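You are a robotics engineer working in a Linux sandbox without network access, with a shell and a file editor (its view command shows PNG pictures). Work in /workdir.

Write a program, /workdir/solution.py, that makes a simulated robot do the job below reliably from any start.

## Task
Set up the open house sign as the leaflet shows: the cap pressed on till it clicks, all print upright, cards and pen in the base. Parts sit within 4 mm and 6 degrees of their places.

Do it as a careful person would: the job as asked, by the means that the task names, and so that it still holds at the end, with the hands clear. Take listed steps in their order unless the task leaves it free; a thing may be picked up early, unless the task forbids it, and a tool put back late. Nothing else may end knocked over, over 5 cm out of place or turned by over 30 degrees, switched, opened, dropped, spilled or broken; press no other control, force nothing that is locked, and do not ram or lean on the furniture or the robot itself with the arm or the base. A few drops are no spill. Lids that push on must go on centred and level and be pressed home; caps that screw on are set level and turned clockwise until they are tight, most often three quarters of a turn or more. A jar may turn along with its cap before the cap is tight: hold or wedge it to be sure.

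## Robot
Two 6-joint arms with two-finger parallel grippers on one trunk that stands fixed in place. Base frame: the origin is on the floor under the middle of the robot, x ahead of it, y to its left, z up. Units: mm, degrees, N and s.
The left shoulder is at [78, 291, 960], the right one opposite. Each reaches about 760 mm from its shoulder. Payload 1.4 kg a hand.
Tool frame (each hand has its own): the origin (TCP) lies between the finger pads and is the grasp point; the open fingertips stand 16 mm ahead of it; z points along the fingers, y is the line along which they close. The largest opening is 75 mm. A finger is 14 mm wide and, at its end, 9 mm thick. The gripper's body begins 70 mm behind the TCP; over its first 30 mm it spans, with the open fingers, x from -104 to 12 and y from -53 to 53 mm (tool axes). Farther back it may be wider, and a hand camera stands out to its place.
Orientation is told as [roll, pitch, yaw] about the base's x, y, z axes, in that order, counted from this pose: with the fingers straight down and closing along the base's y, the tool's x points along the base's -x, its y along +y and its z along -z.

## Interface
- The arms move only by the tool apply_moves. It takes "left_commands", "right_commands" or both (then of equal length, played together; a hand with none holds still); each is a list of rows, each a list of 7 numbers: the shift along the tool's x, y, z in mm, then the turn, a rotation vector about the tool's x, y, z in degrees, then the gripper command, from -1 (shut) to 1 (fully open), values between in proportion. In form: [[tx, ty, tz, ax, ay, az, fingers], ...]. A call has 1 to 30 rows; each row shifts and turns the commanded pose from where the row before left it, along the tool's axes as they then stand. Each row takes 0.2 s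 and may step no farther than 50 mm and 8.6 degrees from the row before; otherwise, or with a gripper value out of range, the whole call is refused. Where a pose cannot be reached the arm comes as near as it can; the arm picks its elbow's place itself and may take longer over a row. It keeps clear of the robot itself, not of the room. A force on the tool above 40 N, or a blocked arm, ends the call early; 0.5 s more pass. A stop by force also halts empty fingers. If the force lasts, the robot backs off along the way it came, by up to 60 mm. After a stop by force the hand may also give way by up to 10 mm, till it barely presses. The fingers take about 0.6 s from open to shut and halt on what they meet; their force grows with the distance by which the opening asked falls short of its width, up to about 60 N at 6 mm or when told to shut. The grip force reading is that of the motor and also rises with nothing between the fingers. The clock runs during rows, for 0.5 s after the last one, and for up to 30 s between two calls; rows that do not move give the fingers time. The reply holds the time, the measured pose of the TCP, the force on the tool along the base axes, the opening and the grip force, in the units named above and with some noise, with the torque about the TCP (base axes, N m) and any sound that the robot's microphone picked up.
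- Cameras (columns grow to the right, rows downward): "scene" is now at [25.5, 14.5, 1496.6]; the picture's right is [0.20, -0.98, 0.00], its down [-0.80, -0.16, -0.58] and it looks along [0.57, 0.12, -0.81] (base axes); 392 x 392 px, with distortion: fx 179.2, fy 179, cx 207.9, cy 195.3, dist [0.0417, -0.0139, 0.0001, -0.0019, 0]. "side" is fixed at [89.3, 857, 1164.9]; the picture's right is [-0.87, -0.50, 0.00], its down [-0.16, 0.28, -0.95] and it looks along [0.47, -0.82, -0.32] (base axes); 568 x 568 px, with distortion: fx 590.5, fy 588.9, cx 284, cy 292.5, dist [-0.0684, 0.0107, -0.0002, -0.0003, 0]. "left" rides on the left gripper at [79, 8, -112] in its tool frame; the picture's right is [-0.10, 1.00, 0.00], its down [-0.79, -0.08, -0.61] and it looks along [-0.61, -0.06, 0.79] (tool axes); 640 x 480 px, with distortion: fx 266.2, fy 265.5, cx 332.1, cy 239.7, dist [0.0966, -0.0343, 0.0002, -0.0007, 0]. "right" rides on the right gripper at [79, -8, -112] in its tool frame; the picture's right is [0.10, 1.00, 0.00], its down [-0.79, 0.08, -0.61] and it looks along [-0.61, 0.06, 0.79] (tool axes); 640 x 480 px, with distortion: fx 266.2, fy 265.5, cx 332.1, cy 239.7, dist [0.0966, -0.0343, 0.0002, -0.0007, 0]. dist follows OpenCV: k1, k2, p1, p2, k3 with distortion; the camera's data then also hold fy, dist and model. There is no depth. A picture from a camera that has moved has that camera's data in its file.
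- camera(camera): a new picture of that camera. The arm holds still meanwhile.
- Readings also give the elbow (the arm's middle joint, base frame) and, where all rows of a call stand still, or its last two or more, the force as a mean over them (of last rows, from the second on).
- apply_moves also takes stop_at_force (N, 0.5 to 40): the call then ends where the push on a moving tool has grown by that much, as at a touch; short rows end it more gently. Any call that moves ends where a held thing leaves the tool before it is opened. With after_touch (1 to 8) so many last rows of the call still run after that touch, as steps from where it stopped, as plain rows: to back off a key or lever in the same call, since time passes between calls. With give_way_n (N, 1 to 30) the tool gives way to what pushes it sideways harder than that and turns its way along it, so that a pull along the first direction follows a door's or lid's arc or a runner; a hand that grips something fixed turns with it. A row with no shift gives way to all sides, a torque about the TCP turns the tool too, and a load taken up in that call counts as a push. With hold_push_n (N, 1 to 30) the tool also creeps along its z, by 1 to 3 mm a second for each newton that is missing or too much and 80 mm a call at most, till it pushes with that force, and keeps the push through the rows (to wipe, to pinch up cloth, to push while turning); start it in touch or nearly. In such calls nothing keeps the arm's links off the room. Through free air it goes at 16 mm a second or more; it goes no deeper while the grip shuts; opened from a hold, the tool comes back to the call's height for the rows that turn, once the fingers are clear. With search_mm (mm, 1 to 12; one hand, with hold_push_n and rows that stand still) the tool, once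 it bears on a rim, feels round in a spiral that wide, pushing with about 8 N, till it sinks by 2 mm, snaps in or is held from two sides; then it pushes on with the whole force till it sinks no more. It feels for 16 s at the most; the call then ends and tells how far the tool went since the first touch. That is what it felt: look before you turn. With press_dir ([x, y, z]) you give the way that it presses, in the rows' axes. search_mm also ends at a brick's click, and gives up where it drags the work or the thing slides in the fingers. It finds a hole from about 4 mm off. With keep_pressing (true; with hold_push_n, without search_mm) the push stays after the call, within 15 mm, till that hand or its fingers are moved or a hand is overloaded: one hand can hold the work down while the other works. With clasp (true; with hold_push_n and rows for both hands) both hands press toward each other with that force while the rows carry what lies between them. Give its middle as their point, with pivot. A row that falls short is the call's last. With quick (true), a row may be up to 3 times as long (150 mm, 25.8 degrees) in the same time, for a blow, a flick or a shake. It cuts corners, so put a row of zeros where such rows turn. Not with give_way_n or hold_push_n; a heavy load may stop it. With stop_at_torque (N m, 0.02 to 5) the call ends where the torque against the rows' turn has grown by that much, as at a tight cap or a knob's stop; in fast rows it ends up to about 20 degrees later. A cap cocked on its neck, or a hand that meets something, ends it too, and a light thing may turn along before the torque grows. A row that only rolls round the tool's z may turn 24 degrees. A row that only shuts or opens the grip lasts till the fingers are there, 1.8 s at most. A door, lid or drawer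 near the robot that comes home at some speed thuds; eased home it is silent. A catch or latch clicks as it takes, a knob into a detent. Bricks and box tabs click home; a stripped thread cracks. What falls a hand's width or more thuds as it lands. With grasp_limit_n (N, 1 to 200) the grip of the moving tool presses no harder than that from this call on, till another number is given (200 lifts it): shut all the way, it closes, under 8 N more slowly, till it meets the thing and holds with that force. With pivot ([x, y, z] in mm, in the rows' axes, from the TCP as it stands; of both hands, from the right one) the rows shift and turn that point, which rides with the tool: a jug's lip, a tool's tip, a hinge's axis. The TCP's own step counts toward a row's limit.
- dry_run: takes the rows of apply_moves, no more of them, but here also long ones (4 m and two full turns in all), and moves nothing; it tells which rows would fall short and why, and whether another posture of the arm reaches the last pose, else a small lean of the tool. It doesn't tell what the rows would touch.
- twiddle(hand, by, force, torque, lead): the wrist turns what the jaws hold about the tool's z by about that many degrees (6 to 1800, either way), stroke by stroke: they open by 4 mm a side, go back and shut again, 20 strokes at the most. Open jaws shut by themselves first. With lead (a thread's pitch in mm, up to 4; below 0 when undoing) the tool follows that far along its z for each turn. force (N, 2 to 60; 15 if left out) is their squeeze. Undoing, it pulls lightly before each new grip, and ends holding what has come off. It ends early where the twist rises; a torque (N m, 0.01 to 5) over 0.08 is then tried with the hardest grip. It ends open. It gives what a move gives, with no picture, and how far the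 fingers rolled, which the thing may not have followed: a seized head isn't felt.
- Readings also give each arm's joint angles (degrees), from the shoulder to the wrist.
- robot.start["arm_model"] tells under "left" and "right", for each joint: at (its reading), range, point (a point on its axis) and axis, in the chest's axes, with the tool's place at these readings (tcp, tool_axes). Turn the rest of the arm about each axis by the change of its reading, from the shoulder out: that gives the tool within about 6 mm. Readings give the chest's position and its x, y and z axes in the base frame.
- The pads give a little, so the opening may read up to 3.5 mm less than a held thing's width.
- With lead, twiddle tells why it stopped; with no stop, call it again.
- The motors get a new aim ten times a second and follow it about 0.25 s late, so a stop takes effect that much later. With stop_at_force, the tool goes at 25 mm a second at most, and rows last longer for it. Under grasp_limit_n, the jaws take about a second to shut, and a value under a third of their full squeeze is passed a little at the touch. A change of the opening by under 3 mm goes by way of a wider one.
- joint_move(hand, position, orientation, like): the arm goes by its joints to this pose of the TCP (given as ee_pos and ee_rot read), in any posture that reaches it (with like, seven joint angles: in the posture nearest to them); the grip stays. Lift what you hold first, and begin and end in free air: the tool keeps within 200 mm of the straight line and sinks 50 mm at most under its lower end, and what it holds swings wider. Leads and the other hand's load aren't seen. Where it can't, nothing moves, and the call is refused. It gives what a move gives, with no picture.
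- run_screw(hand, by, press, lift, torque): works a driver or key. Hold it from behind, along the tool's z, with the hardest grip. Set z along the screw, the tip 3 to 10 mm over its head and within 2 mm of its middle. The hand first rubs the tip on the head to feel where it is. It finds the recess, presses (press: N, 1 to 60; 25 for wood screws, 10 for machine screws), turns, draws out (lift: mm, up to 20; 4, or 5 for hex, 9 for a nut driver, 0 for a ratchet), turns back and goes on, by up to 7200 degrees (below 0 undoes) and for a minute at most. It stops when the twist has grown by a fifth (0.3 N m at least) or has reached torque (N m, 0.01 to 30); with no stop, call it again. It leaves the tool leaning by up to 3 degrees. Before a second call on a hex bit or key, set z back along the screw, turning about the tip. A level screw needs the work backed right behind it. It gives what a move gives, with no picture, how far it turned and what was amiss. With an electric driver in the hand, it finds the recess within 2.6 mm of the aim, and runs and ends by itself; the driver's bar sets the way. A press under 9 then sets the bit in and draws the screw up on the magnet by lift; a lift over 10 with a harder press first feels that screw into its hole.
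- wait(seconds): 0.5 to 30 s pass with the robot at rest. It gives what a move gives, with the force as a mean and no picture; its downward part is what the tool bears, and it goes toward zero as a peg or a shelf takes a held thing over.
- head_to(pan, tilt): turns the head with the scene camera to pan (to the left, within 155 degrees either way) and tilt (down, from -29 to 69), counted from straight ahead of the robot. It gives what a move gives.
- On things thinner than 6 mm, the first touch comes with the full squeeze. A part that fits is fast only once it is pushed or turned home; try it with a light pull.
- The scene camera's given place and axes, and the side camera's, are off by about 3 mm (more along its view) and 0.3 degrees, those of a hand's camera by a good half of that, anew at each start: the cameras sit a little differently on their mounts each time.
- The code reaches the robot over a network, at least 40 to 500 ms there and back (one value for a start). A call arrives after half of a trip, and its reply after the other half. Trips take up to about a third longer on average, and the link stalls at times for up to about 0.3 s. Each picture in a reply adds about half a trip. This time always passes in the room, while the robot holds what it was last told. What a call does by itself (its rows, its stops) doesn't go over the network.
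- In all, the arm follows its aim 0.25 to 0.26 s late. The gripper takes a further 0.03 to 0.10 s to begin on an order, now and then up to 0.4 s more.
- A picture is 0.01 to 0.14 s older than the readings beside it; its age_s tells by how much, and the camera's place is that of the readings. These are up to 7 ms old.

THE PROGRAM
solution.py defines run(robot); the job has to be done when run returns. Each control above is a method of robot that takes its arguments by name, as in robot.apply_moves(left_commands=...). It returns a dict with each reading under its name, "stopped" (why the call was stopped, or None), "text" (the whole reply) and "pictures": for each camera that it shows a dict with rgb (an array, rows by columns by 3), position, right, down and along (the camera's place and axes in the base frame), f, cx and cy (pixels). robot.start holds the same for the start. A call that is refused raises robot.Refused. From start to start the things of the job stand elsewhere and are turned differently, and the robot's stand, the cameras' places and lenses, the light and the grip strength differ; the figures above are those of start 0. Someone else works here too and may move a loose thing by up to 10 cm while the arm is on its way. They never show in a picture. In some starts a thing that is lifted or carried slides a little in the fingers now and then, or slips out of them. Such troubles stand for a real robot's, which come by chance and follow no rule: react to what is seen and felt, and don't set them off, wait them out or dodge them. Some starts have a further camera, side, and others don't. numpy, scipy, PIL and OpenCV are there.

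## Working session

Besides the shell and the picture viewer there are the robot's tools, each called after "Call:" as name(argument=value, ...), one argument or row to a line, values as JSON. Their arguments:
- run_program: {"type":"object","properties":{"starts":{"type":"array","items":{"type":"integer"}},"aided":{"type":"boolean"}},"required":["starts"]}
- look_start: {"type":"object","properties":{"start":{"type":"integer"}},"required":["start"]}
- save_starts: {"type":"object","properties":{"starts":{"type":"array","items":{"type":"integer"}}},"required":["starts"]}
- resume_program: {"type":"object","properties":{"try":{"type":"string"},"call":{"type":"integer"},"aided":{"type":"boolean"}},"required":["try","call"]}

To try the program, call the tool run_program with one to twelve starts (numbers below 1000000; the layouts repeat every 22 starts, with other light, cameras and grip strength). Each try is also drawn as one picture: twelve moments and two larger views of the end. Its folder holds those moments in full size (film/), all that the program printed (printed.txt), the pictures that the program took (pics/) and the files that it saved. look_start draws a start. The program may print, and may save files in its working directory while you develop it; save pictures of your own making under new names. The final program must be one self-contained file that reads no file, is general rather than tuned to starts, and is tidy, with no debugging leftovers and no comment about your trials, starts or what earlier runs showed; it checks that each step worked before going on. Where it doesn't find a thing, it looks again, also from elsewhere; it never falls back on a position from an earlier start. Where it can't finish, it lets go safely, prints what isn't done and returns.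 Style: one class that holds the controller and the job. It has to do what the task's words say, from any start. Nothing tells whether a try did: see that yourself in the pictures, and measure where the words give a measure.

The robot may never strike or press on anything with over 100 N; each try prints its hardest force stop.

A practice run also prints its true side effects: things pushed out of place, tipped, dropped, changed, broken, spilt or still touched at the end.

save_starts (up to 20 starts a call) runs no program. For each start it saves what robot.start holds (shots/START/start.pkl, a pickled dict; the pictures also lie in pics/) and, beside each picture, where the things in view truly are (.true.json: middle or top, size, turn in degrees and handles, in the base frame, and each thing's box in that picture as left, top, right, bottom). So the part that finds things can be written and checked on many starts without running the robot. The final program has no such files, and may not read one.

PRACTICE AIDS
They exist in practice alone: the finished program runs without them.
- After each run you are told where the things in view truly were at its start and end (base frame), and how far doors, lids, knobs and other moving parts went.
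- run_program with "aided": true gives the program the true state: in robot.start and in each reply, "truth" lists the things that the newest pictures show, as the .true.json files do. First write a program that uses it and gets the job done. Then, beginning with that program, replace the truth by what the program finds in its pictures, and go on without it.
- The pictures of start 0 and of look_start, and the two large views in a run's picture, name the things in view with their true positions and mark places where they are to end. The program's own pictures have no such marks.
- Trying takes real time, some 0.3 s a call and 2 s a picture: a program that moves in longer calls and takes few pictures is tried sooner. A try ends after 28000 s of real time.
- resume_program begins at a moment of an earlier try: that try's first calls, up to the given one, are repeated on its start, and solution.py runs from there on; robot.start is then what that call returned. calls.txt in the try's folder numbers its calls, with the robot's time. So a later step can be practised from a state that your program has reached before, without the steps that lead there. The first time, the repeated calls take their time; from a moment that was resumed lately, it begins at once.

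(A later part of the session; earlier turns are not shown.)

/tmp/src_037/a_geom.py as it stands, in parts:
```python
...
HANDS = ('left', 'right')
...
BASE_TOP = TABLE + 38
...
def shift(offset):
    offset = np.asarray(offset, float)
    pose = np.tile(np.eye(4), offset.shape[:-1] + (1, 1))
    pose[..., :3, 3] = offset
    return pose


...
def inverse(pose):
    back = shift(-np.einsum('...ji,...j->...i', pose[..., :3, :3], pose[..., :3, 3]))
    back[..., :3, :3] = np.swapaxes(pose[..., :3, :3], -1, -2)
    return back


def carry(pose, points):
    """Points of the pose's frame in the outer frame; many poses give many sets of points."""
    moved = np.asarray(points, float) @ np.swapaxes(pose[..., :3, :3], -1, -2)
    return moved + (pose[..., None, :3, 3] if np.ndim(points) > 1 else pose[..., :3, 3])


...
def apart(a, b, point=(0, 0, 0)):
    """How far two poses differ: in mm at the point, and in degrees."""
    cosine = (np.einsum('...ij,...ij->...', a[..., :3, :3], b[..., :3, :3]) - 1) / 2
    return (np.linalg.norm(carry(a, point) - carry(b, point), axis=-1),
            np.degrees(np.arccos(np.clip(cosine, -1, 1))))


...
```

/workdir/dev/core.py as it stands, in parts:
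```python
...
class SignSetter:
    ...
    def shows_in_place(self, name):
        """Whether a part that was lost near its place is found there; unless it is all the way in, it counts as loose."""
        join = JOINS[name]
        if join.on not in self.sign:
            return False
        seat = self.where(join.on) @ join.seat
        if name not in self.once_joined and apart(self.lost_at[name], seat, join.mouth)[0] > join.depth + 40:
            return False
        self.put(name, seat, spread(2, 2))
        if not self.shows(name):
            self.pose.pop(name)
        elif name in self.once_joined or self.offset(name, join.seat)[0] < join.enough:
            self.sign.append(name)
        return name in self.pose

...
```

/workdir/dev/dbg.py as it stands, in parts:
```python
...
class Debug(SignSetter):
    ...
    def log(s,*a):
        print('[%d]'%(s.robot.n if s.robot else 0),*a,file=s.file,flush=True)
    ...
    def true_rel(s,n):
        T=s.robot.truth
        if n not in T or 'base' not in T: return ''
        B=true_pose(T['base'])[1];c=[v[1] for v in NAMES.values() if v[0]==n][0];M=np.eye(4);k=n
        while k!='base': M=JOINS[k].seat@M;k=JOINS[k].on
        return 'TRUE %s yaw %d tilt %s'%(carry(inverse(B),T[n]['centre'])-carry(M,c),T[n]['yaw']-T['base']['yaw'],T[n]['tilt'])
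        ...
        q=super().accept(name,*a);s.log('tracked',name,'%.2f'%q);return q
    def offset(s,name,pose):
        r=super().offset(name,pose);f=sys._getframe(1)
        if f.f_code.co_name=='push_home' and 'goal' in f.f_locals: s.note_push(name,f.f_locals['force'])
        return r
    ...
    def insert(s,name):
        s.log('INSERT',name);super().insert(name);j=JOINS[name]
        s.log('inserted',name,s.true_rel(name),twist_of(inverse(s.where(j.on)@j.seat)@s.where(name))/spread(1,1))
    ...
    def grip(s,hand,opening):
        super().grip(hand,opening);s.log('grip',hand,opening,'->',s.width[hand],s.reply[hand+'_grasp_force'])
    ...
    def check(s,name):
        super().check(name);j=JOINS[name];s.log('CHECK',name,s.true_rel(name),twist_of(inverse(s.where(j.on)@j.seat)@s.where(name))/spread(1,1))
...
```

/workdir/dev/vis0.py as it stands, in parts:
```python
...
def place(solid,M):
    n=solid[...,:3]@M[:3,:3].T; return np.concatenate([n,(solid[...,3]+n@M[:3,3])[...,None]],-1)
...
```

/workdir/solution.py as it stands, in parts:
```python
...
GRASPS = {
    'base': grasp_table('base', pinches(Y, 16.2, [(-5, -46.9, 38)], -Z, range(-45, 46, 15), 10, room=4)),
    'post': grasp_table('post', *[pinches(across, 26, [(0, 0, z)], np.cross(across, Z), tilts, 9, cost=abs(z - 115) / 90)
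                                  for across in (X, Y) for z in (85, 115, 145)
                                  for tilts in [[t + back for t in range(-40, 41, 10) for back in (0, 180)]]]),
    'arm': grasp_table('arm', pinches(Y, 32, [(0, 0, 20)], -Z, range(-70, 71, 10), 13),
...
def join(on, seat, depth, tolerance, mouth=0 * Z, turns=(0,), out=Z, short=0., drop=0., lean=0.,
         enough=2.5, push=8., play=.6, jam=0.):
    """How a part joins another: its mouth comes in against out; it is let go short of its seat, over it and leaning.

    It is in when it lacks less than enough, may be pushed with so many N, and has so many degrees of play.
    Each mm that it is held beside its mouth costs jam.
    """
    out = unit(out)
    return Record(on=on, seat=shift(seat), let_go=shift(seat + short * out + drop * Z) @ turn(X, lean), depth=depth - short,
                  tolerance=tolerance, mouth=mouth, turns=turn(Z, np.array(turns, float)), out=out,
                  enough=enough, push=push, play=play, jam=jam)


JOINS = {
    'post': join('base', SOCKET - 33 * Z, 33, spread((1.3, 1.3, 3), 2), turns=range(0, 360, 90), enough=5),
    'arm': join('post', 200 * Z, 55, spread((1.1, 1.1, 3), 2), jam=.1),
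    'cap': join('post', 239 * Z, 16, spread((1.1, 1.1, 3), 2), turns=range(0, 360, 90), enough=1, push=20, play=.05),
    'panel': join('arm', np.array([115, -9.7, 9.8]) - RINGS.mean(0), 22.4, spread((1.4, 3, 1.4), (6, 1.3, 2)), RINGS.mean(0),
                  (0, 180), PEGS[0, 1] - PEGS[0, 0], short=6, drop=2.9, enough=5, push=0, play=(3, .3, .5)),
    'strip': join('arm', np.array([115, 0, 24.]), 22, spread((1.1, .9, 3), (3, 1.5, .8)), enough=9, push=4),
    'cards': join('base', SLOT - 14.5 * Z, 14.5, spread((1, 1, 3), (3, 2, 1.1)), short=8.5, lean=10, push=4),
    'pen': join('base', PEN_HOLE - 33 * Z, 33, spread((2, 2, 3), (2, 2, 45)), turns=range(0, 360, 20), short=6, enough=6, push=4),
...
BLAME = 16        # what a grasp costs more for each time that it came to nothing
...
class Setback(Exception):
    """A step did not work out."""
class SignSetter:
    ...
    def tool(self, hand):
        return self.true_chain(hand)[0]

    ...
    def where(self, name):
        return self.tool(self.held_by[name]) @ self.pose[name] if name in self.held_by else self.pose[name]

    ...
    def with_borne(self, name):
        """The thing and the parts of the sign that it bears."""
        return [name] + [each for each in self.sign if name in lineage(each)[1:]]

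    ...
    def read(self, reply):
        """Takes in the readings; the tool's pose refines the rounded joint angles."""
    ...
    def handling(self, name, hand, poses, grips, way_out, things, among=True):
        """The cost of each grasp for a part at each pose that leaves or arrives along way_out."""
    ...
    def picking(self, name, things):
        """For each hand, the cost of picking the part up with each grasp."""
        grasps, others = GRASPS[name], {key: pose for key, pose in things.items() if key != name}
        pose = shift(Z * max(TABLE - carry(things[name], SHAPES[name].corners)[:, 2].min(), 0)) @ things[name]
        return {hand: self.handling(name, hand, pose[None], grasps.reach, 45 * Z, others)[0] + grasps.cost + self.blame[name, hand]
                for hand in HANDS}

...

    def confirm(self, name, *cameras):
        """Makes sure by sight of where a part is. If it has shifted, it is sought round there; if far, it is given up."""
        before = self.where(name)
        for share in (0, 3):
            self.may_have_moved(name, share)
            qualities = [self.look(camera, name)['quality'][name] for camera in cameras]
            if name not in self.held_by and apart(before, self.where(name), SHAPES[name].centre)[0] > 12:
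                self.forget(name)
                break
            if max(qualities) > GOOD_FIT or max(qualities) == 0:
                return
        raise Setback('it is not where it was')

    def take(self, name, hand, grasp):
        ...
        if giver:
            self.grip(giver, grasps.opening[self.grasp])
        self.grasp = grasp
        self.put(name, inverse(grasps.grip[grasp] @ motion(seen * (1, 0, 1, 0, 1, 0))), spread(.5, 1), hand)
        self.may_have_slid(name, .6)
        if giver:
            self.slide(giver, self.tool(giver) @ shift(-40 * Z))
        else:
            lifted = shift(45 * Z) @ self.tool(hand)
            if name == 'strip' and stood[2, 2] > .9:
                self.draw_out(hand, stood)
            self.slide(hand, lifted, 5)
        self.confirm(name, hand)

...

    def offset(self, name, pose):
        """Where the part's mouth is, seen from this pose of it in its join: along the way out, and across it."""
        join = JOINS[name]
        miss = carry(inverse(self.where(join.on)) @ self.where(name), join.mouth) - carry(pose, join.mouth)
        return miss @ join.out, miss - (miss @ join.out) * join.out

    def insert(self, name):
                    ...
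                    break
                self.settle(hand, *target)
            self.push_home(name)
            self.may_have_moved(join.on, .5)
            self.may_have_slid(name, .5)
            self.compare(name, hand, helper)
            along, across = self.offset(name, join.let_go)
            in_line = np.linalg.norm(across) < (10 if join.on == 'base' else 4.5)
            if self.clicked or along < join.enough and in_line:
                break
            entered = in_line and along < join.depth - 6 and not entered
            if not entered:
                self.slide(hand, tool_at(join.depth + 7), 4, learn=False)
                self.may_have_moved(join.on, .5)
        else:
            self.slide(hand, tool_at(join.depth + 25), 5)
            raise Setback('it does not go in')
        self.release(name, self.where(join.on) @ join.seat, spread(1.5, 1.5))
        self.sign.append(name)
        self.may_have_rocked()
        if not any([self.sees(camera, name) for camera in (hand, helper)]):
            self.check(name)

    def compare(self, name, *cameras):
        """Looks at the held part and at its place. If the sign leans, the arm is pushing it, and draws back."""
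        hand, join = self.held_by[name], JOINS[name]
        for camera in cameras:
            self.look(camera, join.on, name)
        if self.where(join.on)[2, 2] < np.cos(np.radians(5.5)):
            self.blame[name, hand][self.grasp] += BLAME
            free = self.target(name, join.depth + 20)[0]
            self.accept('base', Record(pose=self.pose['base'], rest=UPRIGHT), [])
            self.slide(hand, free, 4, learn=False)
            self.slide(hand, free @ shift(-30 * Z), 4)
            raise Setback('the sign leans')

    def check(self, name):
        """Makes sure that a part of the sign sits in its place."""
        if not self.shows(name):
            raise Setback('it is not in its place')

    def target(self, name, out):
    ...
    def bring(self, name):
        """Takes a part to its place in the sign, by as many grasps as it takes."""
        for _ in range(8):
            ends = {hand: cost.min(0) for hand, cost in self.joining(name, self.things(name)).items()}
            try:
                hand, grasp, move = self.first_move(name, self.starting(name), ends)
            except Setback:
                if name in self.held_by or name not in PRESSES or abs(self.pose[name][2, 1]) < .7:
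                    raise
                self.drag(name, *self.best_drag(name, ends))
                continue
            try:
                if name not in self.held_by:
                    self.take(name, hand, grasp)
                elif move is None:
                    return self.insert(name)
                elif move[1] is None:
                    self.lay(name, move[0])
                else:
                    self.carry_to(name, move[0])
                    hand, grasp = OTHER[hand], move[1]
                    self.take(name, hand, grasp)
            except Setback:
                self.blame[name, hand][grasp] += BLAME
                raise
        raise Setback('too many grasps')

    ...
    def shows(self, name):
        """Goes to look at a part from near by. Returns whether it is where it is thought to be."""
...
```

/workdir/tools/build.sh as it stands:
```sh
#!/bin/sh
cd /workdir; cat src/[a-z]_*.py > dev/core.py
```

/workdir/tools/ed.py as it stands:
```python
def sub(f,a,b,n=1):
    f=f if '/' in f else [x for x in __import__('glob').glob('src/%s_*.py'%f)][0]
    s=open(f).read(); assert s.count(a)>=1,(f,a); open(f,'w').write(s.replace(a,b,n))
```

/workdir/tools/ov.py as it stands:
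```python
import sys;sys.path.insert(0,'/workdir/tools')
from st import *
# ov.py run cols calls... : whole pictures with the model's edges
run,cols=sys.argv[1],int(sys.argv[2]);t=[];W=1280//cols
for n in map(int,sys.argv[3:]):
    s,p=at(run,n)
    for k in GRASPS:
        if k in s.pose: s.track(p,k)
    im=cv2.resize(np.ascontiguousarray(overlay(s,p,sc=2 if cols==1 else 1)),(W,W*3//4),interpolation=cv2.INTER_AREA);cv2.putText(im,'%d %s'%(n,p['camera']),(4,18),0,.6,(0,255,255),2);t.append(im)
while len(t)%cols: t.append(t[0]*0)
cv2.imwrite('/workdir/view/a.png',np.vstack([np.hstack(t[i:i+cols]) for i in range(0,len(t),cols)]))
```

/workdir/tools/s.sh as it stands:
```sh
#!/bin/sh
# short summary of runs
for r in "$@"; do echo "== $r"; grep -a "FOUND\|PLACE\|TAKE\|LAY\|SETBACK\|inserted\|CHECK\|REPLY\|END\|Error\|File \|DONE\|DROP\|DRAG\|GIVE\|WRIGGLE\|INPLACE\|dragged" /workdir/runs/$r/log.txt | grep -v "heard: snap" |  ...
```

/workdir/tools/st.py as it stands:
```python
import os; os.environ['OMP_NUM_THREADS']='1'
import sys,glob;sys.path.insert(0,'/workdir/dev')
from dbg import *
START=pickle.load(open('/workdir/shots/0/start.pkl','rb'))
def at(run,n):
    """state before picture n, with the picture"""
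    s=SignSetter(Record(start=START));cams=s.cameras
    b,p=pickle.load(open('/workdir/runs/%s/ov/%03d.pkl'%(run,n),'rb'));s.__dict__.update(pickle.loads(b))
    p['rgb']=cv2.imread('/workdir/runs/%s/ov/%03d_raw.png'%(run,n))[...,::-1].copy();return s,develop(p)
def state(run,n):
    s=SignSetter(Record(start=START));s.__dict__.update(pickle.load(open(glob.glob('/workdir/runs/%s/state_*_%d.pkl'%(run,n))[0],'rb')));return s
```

View /workdir/view/a.png

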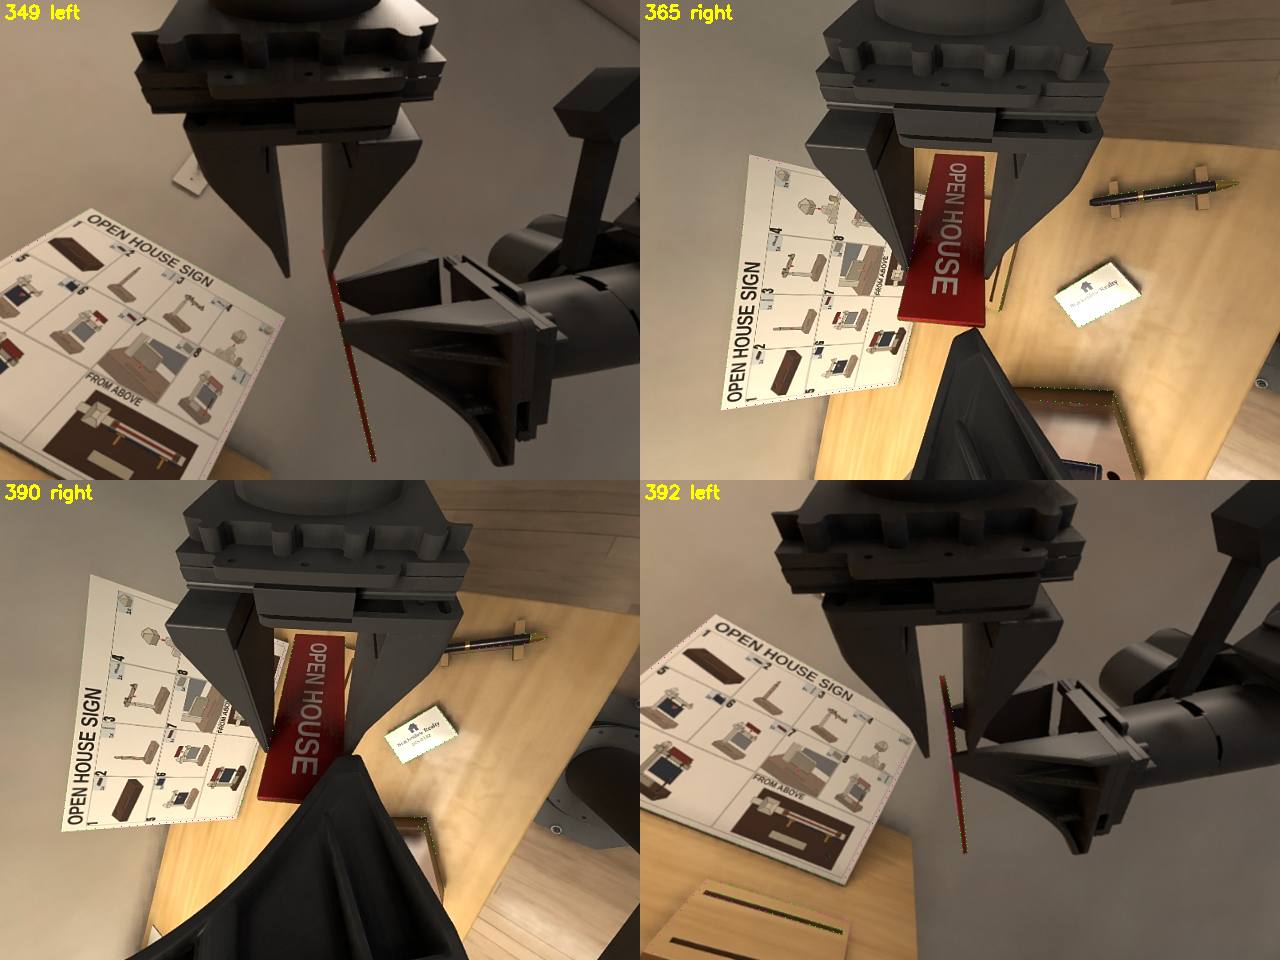

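```bash
cd /workdir; sed -n '/^\[637\] SETB/,/^\[747\]/p' runs/039_start358/log.txt | grep -a "find\|tracked\|TAKE\|SETB\|pen 0" | cut -c1-150 | head -40; ls runs/039_start358/ov | tail -70 | head -40 | grep pkl | tr '\n' ' '; python tools/ov.py 039_start358 2 689 692
```

```text
[637] SETBACK pen the held thing left the tool ['bring', 'bring', 'insert', 'insert', 'carry_to', 'travel', 'glide', 'drop']
[657] find pen 0.43p(495,-233,755 yaw -106) 0.42(524,-242,746 yaw 73)
[659] find pen 0.53(512,-239,744 yaw 73) 0.49p(495,-233,755 yaw -106)
[661] find pen 0.49(512,-239,744 yaw 73) 0.46(497,-229,745 yaw -101)
[665] find pen 0.56(507,-237,743 yaw 73) 0.50(494,-235,744 yaw -107)
[685] find pen 0.57(506,-237,744 yaw 73) 0.53p(494,-233,755 yaw -106)
[687] find pen 0.53(513,-239,745 yaw 74) 0.51p(494,-233,754 yaw -105)
[689] find pen 0.52(509,-239,744 yaw 72) 0.51(499,-231,745 yaw -102)
[689] tracked pen 0.97
[689] TAKE pen right 2
[691] look right pen 0.56[10.4 -6.5 -0.6] ~ 
[692] look right pen 0.73[ 30.4 -10.8  -0.5] ~ 
[692] SETBACK pen it is not where it was ['bring', 'bring', 'take', 'take', 'take', 'confirm']
[712] find pen 0.39(523,-243,746 yaw 72) 0.38(496,-235,744 yaw -107)
[714] find pen 0.42p(520,-237,751 yaw 76) 0.38(499,-230,745 yaw -102)
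[716] find pen 0.48(516,-234,745 yaw 77) 0.44(502,-232,745 yaw -103)
[720] find pen 0.48(502,-232,745 yaw -103) 0.45(517,-244,745 yaw 70)
[739] find pen 0.50(502,-231,745 yaw -103) 0.49p(505,-235,756 yaw 73)
[741] find pen 0.49(512,-234,744 yaw 76) 0.48(502,-231,745 yaw -103)
[743] find pen 0.47(523,-235,746 yaw 78) 0.47(499,-232,744 yaw -103)
716.pkl 720.pkl 723.pkl 725.pkl 727.pkl 729.pkl 732.pkl 734.pkl 736.pkl 739.pkl 741.pkl 743.pkl 747.pkl 752.pkl 756.pkl 758.pkl 760.pkl 763.pkl 765.pkl 767.pkl 
```

View /workdir/view/a.png

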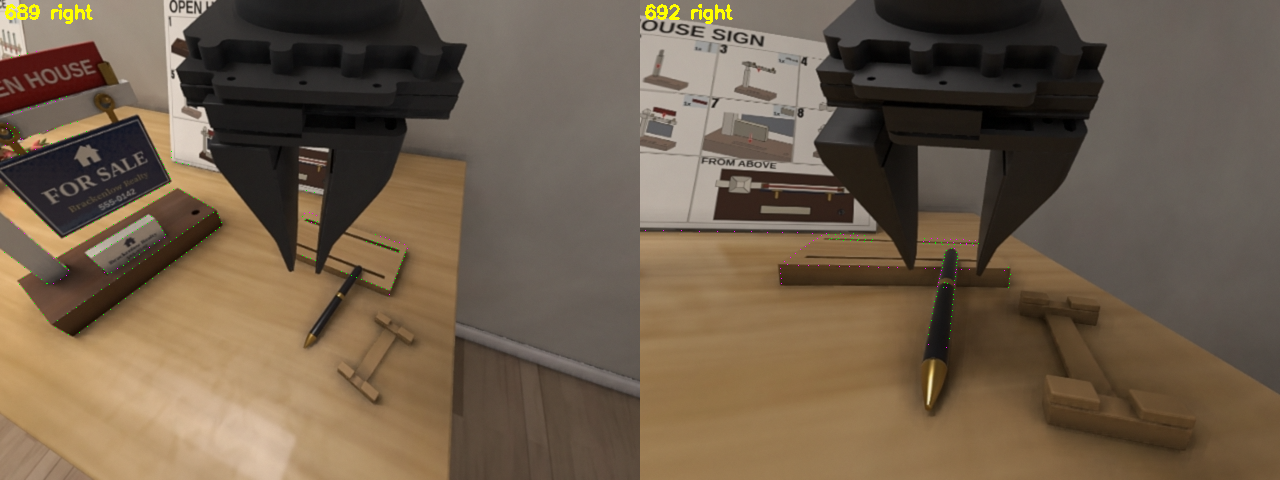

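```bash
cd /workdir; cat > /tmp/e1.py <<'E'
import sys
sys.path.insert(0,'tools')
from ed import sub
sub('d','''         enough=2.5, push=8., play=.6, jam=0.):''','''         enough=2.5, push=8., play=.6, jam=0., span=0.):''')
sub('d','''    Each mm that it is held beside its mouth costs jam.
''','''    Each mm that it is held beside its mouth costs jam. A wide mouth reaches by span to either side.
''')
sub('d','''enough=enough, push=push, play=play, jam=jam)''','''enough=enough, push=push, play=play, jam=jam, span=span)''')
sub('d','''enough=5, push=0, play=(3, .3, .5)),''','''enough=5, push=0, play=(3, .3, .5), span=50),''')
sub('d','''enough=9, push=4),''','''enough=9, push=4, span=60),''')
sub('d','''short=8.5, lean=10, push=4),''','''short=8.5, lean=10, push=4, span=40),''')
sub('g','''    def offset(self, name, pose):
        """Where the part's mouth is, seen from this pose of it in its join: along the way out, and across it."""
        join = JOINS[name]
        miss = carry(inverse(self.where(join.on)) @ self.where(name), join.mouth) - carry(pose, join.mouth)
        return miss @ join.out, miss - (miss @ join.out) * join.out
''','''    def offset(self, name, pose, side=0):
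        """Where the part's mouth, or a side of it, is from this pose of it in its join: along the way out, and across it."""
        join = JOINS[name]
        point = join.mouth + side * join.span * X
        miss = carry(inverse(self.where(join.on)) @ self.where(name), point) - carry(pose, point)
        return miss @ join.out, miss - (miss @ join.out) * join.out

    def lack(self, name, pose):
        """How far the worse side of the part's mouth stands out of this pose in its join."""
        return max(self.offset(name, pose, side)[0] for side in (-1, 1))

    def askew(self, name):
        """Whether a part stands out of its seat or leans in it. The cap, and a part that bears others, is left as it is."""
        join = JOINS[name]
        leans = join.span and apart(self.where(join.on) @ join.seat, self.where(name))[1] > 5.5
        return name != 'cap' and self.with_borne(name) == [name] and (leans or self.lack(name, join.seat) > 4)

    def way_off(self, name):
        """The shift that frees a part: out of its join if it is in there, else up."""
        join = JOINS.get(name)
        if join and join.on in self.sign and np.linalg.norm(np.hstack(self.offset(name, join.seat))) < join.depth + 10:
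            return self.where(join.on)[:3, :3] @ join.out * (join.depth + 20)
        return 45 * Z
''')
sub('g','''            if self.clicked or along < join.enough and in_line:''','''            if self.clicked or in_line and max(along, self.lack(name, join.let_go) - 1) < join.enough:''')
sub('g','''for camera in (hand, helper)]):
            self.check(name)''','''for camera in (hand, helper)]) or self.askew(name):
            self.check(name)''')
sub('g','''        """Makes sure that a part of the sign sits in its place."""
        if not self.shows(name):
            raise Setback('it is not in its place')
''','''        """Makes sure that a part of the sign sits in its place; if it is twice seen askew, it counts as loose again."""
        for _ in range(2):
            if not self.shows(name):
                raise Setback('it is not in its place')
            if not self.askew(name):
                return
        self.sign.remove(name)
        self.once_joined.discard(name)
        raise Setback('it sits askew')
''')
sub('g','''            lifted = shift(45 * Z) @ self.tool(hand)
            if name == 'strip' and stood[2, 2] > .9:''','''            lifted = shift(self.way_off(name)) @ self.tool(hand)
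            if name == 'strip' and stood[2, 2] > .9 and stood[2, 3] < BASE_TOP:''')
sub('f','''        return {hand: self.handling(name, hand, pose[None], grasps.reach, 45 * Z, others)[0] + grasps.cost + self.blame[name, hand]
                for hand in HANDS}''','''        return {hand: self.handling(name, hand, pose[None], grasps.reach, self.way_off(name), others)[0]
                + grasps.cost + self.blame[name, hand] for hand in HANDS}''')
sub('h','''        elif name in self.once_joined or self.offset(name, join.seat)[0] < join.enough:''','''        elif (name in self.once_joined or self.offset(name, join.seat)[0] < join.enough) and not self.askew(name):''')
sub('g','''            self.blame[name, hand][self.grasp] += BLAME
''','''            self.distrust(name, hand, self.grasp)
''')
sub('g','''                self.blame[name, hand][grasp] += BLAME
''','''                self.distrust(name, hand, grasp)
''')
sub('g','''    def confirm(self, name, *cameras):''','''    def distrust(self, name, hand, grasp):
        """A grasp came to nothing: it will cost more, and so will those that are much like it."""
        mm, degrees = apart(GRASPS[name].grip, GRASPS[name].grip[grasp])
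        self.blame[name, hand] += BLAME / (1 + (mm + degrees) / 4)

    def confirm(self, name, *cameras):''')
E
python /tmp/e1.py; grep -n "def apart" -A8 src/a_geom.py; cat tools/full.sh
python - <<'E'
s=open('/workdir/dev/dbg.py').read()
s=s.replace("""    def offset(s,name,pose):
        r=super().offset(name,pose);""","""    def offset(s,name,pose,*a):
        r=super().offset(name,pose,*a);""")
s+='''
class Doubter(Debug):
    """takes each listed part for askew once, to try the second grasp from its seat"""
    def askew(s,name):
        real=super().askew(name);k=int(s.robot.start['left_ee_pos'][0]*10)%2
        done=s.__dict__.setdefault('doubted',[])
        late=name in ('panel','cards')[k:k+1]
        fake=name in('panel',)+(('post','strip','cards'),('arm','pen','cards'))[k] and name not in done and (not late or 'pen' in s.sign) and s.with_borne(name)==[name]
        if real: s.log('REAL ASKEW',name,s.true_rel(name))
        return real or fake
    def take(s,name,hand,grasp):
        if name in JOINS and abs(s.way_off(name)-45*Z).max()>0: s.doubted.append(name);s.log('RETAKE',name,s.way_off(name))
        super().take(name,hand,grasp)
    def note_setback(s,e):
        super().note_setback(e)
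        if s.mishaps[s.at_hand]>2: s.doubted.append(s.at_hand)
'''
open('/workdir/dev/dbg.py','w').write(s)
E
sed -i 's/INPLACE\\|dragged/INPLACE\\|dragged\\|ASKEW/' tools/s.sh; sh tools/full.sh Doubter; tail -12 solution.py; python -c "
import solution"
```

```text
92:def apart(a, b, point=(0, 0, 0)):
93-    """How far two poses differ: in mm at the point, and in degrees."""
94-    cosine = (np.einsum('...ij,...ij->...', a[..., :3, :3], b[..., :3, :3]) - 1) / 2
95-    return (np.linalg.norm(carry(a, point) - carry(b, point), axis=-1),
96-            np.degrees(np.arccos(np.clip(cosine, -1, 1))))
97-
98-
99-# ---------------------------------------------------------------- the arms
100-
#!/bin/sh
# self-contained logging build; $1 = class to run
cd /workdir; sh tools/build.sh
{ echo "import os; os.environ['OMP_NUM_THREADS']='1'"; cat dev/core.py; grep -v "^sys.path.insert\|^from core import\|^import core" dev/dbg.py; cat <<EOF
def run(robot):
    import traceback
    s=${1:-Debug}(robot)
    try: s.run()
    except Exception: s.log(traceback.format_exc())
    finally: s.end()
EOF
} > solution.py
    def take(s,name,hand,grasp):
        if name in JOINS and abs(s.way_off(name)-45*Z).max()>0: s.doubted.append(name);s.log('RETAKE',name,s.way_off(name))
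        super().take(name,hand,grasp)
    def note_setback(s,e):
        super().note_setback(e)
        if s.mishaps[s.at_hand]>2: s.doubted.append(s.at_hand)
def run(robot):
    import traceback
    s=Doubter(robot)
    try: s.run()
    except Exception: s.log(traceback.format_exc())
    finally: s.end()
```

```bash
cd /workdir; sed -i "s/if s.mishaps\[s.at_hand\]>2: s.doubted.append(s.at_hand)/if s.mishaps[s.at_hand]>2: s.__dict__.setdefault('doubted',[]).append(s.at_hand)/; s/max()>0: s.doubted.append(name)/max()>0: s.__dict__.setdefault('doubted',[]).append(name)/" dev/dbg.py; sh tools/full.sh Doubter; python -c "import solution"
```

```text
(no output)
```

Call:
run_program(
  starts=[364,365,366,367,368,369],
  aided=true,
)

```text
start 364: the program ran to its end; ended at 1683 s after 736 calls; force stops 0; side effects: none; picture: runs/040_start364/film.png
truly, at the start (base frame, mm): sign base middle [537.0, 47.0, 759.0], turned -89.0 degrees; sign post middle [516.0, 229.0, 753.0], turned -87.0 degrees; sign arm middle [579.0, 341.0, 763.0], turned -8.0 degrees; sign panel middle [648.0, -232.0, 815.0], turned -111.0 degrees; open house strip middle [596.0, -212.0, 767.0], turned -111.0 degrees; business card pack middle [404.0, -168.0, 748.0], turned -113.0 degrees; pen middle [458.0, -288.0, 756.0], turned -110.0 degrees; post cap middle [366.0, 373.0, 758.0], turned -111.0 degrees; pen rest middle [458.0, -288.0, 747.0], turned -110.0 degrees
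truly, at the end (base frame, mm): sign base middle [420.0, -8.0, 759.0], turned -34.0 degrees; sign post middle [358.0, 59.0, 873.0], turned -124.0 degrees; sign arm middle [425.0, 8.0, 966.0], turned -34.0 degrees; sign panel middle [449.0, -12.0, 893.0], turned -34.0 degrees; open house strip middle [456.0, -6.0, 987.0], turned -34.0 degrees; business card pack middle [398.0, -29.0, 789.0], turned -34.0 degrees; pen middle [485.0, -86.0, 812.0], turned -20.0 degrees; post cap middle [360.0, 58.0, 1002.0], turned 147.0 degrees; silk gladiolus middle [524.0, 525.0, 776.0], turned -90.0 degrees; silk gladiolus middle [524.0, 600.0, 776.0], turned -90.0 degrees; stem rest middle [516.0, 600.0, 759.0], turned -90.0 degrees; silk gladiolus middle [524.0, 675.0, 776.0], turned -90.0 degrees; pen rest middle [458.0, -289.0, 747.0], turned -111.0 degrees
Setback with the post: the base has been moved.
Setback with the post: it sits askew.
Setback with the strip: it sits askew.
Setback with the cards: it sits askew.
Setback with the cards: no way to bring it to its place.
Setback with the cards: no way to bring it to its place.
Setback with the cards: no way to bring it to its place.
Setback with the panel: it sits askew.
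Setback with the panel: no way to bring it to its place.
Setback with the panel: no way to bring it to its place.
Setback with the panel: no way to bring it to its place.
The sign is set up.

start 365: the program ran to its end; ended at 1970 s after 799 calls; force stops 0; side effects: none; picture: runs/040_start365/film.png
truly, at the start (base frame, mm): sign base middle [490.0, 204.0, 759.0], turned 33.0 degrees; sign post middle [516.0, 386.0, 753.0], turned -83.0 degrees; sign arm middle [465.0, 496.0, 763.0], turned -2.0 degrees; sign panel middle [652.0, -18.0, 815.0], turned -75.0 degrees; open house strip middle [598.0, -33.0, 767.0], turned -75.0 degrees; business card pack middle [483.0, 13.0, 748.0], turned -91.0 degrees; pen middle [437.0, -117.0, 756.0], turned -75.0 degrees; post cap middle [418.0, 611.0, 758.0], turned 63.0 degrees; pen rest middle [437.0, -117.0, 747.0], turned -75.0 degrees
truly, at the end (base frame, mm): sign base middle [473.0, 243.0, 759.0], turned -6.0 degrees; sign post middle [388.0, 274.0, 873.0], turned -96.0 degrees; sign arm middle [471.0, 259.0, 966.0], turned -6.0 degrees; sign panel middle [502.0, 253.0, 893.0], turned -6.0 degrees; open house strip middle [505.0, 262.0, 987.0], turned -6.0 degrees; business card pack middle [465.0, 214.0, 789.0], turned -6.0 degrees; pen middle [570.0, 203.0, 812.0], turned 74.0 degrees; post cap middle [390.0, 274.0, 1002.0], turned -6.0 degrees; silk gladiolus middle [524.0, 725.0, 776.0], turned -90.0 degrees
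truly, parts that move: chandelier switch turns from -24 (shut) to 24 (open) degrees: 24 at the start, 24 to 24 on the way, 24 at the end
Setback with the arm: it sits askew.
Setback with the arm: its place is not to be seen.
Setback with the panel: it sits askew.
Setback with the cards: stopped in row 13 (right hand): the held thing left the tool; the commanded pose is now the measured one.
Setback with the pen: it sits askew.
Setback with the pen: no way to bring it to its place.
Setback with the pen: no way to bring it to its place.
Setback with the pen: no way to bring it to its place.
Setback with the cards: it sits askew.
Setback with the cards: no way to bring it to its place.
Setback with the cards: no way to bring it to its place.
The sign is set up.

start 366: the program ran to its end; ended at 1906 s after 661 calls; force stops 0; side effects: none; picture: runs/040_start366/film.png
truly, at the start (base frame, mm): sign base middle [531.0, 176.0, 759.0], turned -23.0 degrees; sign post middle [541.0, 347.0, 753.0], turned -86.0 degrees; sign arm middle [319.0, 189.0, 763.0], turned 105.0 degrees; sign panel middle [580.0, -55.0, 815.0], turned -116.0 degrees; open house strip middle [530.0, -30.0, 767.0], turned -116.0 degrees; business card pack middle [307.0, -31.0, 748.0], turned -88.0 degrees; pen middle [385.0, -156.0, 756.0], turned -61.0 degrees; post cap middle [390.0, 473.0, 758.0], turned -105.0 degrees; pen rest middle [385.0, -156.0, 747.0], turned -61.0 degrees; slotted holder middle [555.0, -42.0, 749.0], turned -116.0 degrees
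truly, at the end (base frame, mm): sign base middle [525.0, 175.0, 759.0], turned -25.0 degrees; sign post middle [453.0, 233.0, 872.0], turned -115.0 degrees; sign arm middle [527.0, 88.0, 759.0], turned -13.0 degrees; sign panel middle [580.0, -55.0, 815.0], turned -116.0 degrees; open house strip middle [530.0, -30.0, 767.0], turned -116.0 degrees; business card pack middle [307.0, -31.0, 748.0], turned -88.0 degrees; pen middle [385.0, -156.0, 756.0], turned -61.0 degrees; post cap middle [390.0, 473.0, 758.0], turned -105.0 degrees; silk gladiolus middle [474.0, 675.0, 776.0], turned -90.0 degrees; silk gladiolus middle [474.0, 750.0, 776.0], turned -90.0 degrees; stem rest middle [466.0, 750.0, 759.0], turned -90.0 degrees
truly, parts that move: chandelier switch turns from -24 (shut) to 24 (open) degrees: 24 at the start, 24 to 24 on the way, 24 at the end
Setback with the arm: it sits askew.
Setback with the arm: it does not go in.
Setback with the arm: it does not go in.
Setback with the arm: its place is not to be seen.
Setback with the post: no free way.
Setback with the arm: no way to bring it to its place.
Setback with the arm: no way to bring it to its place.
Setback with the arm: no way to bring it to its place.
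Setback with the arm: no way to bring it to its place.
Setback with the arm: no way to bring it to its place.
Setback with the arm: no way to bring it to its place.
Not in place: arm, cap, panel, strip, cards, pen.

start 367: the program ran to its end; ended at 2324 s after 964 calls; force stops 0; side effects: none; picture: runs/040_start367/film.png
truly, at the start (base frame, mm): sign base middle [420.0, 218.0, 759.0], turned -146.0 degrees; sign post middle [360.0, 371.0, 753.0], turned -86.0 degrees; sign arm middle [613.0, 539.0, 763.0], turned 39.0 degrees; sign panel middle [550.0, -61.0, 815.0], turned -89.0 degrees; open house strip middle [494.0, -62.0, 767.0], turned -89.0 degrees; business card pack middle [288.0, -6.0, 748.0], turned -66.0 degrees; pen middle [300.0, -113.0, 756.0], turned -69.0 degrees; post cap middle [428.0, 638.0, 758.0], turned 57.0 degrees; pen rest middle [300.0, -113.0, 747.0], turned -69.0 degrees; leaflet middle [686.0, 180.0, 873.0], turned -90.0 degrees; slotted holder middle [522.0, -61.0, 749.0], turned -89.0 degrees
truly, at the end (base frame, mm): sign base middle [406.0, 210.0, 759.0], turned -149.0 degrees; sign post middle [493.0, 238.0, 873.0], turned -149.0 degrees; sign arm middle [418.0, 199.0, 966.0], turned -148.0 degrees; sign panel middle [390.0, 185.0, 893.0], turned -148.0 degrees; open house strip middle [393.0, 176.0, 987.0], turned -149.0 degrees; business card pack middle [396.0, 239.0, 789.0], turned -148.0 degrees; pen middle [306.0, 183.0, 812.0], turned -160.0 degrees; post cap middle [491.0, 237.0, 1002.0], turned 31.0 degrees; silk gladiolus middle [424.0, 725.0, 776.0], turned -90.0 degrees; silk gladiolus middle [424.0, 800.0, 776.0], turned -90.0 degrees; stem rest middle [416.0, 800.0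, 759.0], turned -90.0 degrees
truly, parts that move: chandelier switch turns from -24 (shut) to 24 (open) degrees: 24 at the start, 24 to 24 on the way, 24 at the end
Setback with the post: it is not where it was.
Setback with the arm: it sits askew.
Setback with the panel: it sits askew.
Setback with the panel: no way to bring it to its place.
Setback with the cards: the hand does not get there.
Setback with the pen: it sits askew.
Setback with the cards: it sits askew.
Setback with the cards: no way to bring it to its place.
Setback with the cards: no way to bring it to its place.
The sign is set up.

start 368: the program ran to its end; ended at 1614 s after 723 calls; force stops 0; side effects: none; picture: runs/040_start368/film.png
truly, at the start (base frame, mm): sign base middle [450.0, 150.0, 759.0], turned -12.0 degrees; sign post middle [486.0, 262.0, 753.0], turned -89.0 degrees; sign arm middle [651.0, 356.0, 763.0], turned -9.0 degrees; sign panel middle [548.0, -128.0, 815.0], turned -80.0 degrees; open house strip middle [493.0, -137.0, 767.0], turned -80.0 degrees; business card pack middle [379.0, -131.0, 748.0], turned -76.0 degrees; pen middle [353.0, -257.0, 756.0], turned -113.0 degrees; post cap middle [394.0, 408.0, 758.0], turned 6.0 degrees; pen rest middle [353.0, -257.0, 747.0], turned -113.0 degrees; silk gladiolus middle [474.0, 575.0, 776.0], turned -90.0 degrees; slotted holder middle [521.0, -132.0, 749.0], turned -80.0 degrees
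truly, at the end (base frame, mm): sign base middle [441.0, 154.0, 759.0], turned -14.0 degrees; sign post middle [360.0, 196.0, 873.0], turned -104.0 degrees; sign arm middle [440.0, 171.0, 966.0], turned -14.0 degrees; sign panel middle [470.0, 160.0, 893.0], turned -14.0 degrees; open house strip middle [474.0, 168.0, 987.0], turned -14.0 degrees; business card pack middle [428.0, 127.0, 789.0], turned -14.0 degrees; pen middle [531.0, 101.0, 812.0], turned -63.0 degrees; post cap middle [362.0, 196.0, 1002.0], turned -14.0 degrees; silk gladiolus middle [474.0, 575.0, 776.0], turned -90.0 degrees; silk gladiolus middle [474.0, 650.0, 776.0], turned -90.0 degrees; stem rest middle [466.0, 650.0, 759.0], turned -90.0 degrees; silk gladiolus middle [474.0, 725.0, 776.0], turned -90.0 degrees; pen rest middle [353.0, -255.0, 747.0], turned -112.0 degrees
truly, parts that move: chandelier switch turns from -24 (shut) to 24 (open) degrees: 24 at the start, 24 to 24 on the way, 24 at the end
Setback with the arm: it sits askew.
Setback with the panel: it sits askew.
Setback with the panel: no way to bring it to its place.
Setback with the pen: it sits askew.
Setback with the cards: it sits askew.
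Setback with the cards: no way to bring it to its place.
Setback with the cards: no way to bring it to its place.
Setback with the cards: no way to bring it to its place.
The sign is set up.

start 369: the program ran to its end; ended at 2285 s after 699 calls; force stops 1, the hardest at 40 N; side effects: none; picture: runs/040_start369/film.png
truly, at the start (base frame, mm): sign base middle [568.0, 58.0, 759.0], turned -83.0 degrees; sign post middle [450.0, 234.0, 753.0], turned -86.0 degrees; sign arm middle [490.0, 307.0, 763.0], turned 0.0 degrees; sign panel middle [606.0, -204.0, 815.0], turned -89.0 degrees; open house strip middle [550.0, -205.0, 767.0], turned -89.0 degrees; business card pack middle [377.0, -176.0, 748.0], turned -78.0 degrees; pen middle [387.0, -312.0, 756.0], turned -80.0 degrees; post cap middle [432.0, 405.0, 758.0], turned -106.0 degrees; pen rest middle [387.0, -312.0, 747.0], turned -80.0 degrees; silk gladiolus middle [524.0, 525.0, 776.0], turned -90.0 degrees; slotted holder middle [578.0, -205.0, 749.0], turned -89.0 degrees; stem rest middle [516.0, 600.0, 759.0], turned -90.0 degrees; silk gladiolus middle [524.0, 600.0, 776.0], turned -90.0 degrees; silk gladiolus middle [524.0, 675.0, 776.0], turned -90.0 degrees
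truly, at the end (base frame, mm): sign base middle [399.0, 213.0, 795.0], turned -165.0 degrees; sign post middle [517.0, 110.0, 769.0], turned -166.0 degrees; sign arm middle [490.0, 307.0, 763.0], turned 0.0 degrees; sign panel middle [606.0, -204.0, 815.0], turned -89.0 degrees; open house strip middle [550.0, -205.0, 767.0], turned -89.0 degrees; business card pack middle [377.0, -176.0, 748.0], turned -78.0 degrees; pen middle [387.0, -312.0, 756.0], turned -80.0 degrees; post cap middle [432.0, 405.0, 758.0], turned -106.0 degrees; pen rest middle [387.0, -312.0, 747.0], turned -80.0 degrees; silk gladiolus middle [524.0, 525.0, 776.0], turned -90.0 degrees; stem rest middle [516.0, 600.0, 759.0], turned -90.0 degrees; silk gladiolus middle [524.0, 600.0, 776.0], turned -90.0 degrees; silk gladiolus middle [524.0, 675.0, 776.0], turned -90.0 degrees
Setback with the post: it sits askew.
Setback with the post: its place is not to be seen.
Setback with the post: the hand does not get there.
Setback with the post: the base is not to be found.
Setback with the post: the base is not to be found.
Setback with the post: the post is not to be found.
Setback with the post: no way to bring it to its place.
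Setback with the post: the base is not to be found.
Setback with the post: no way to bring it to its place.
Setback with the post: the base is not to be found.
Not in place: post, arm, cap, panel, strip, cards, pen.
```

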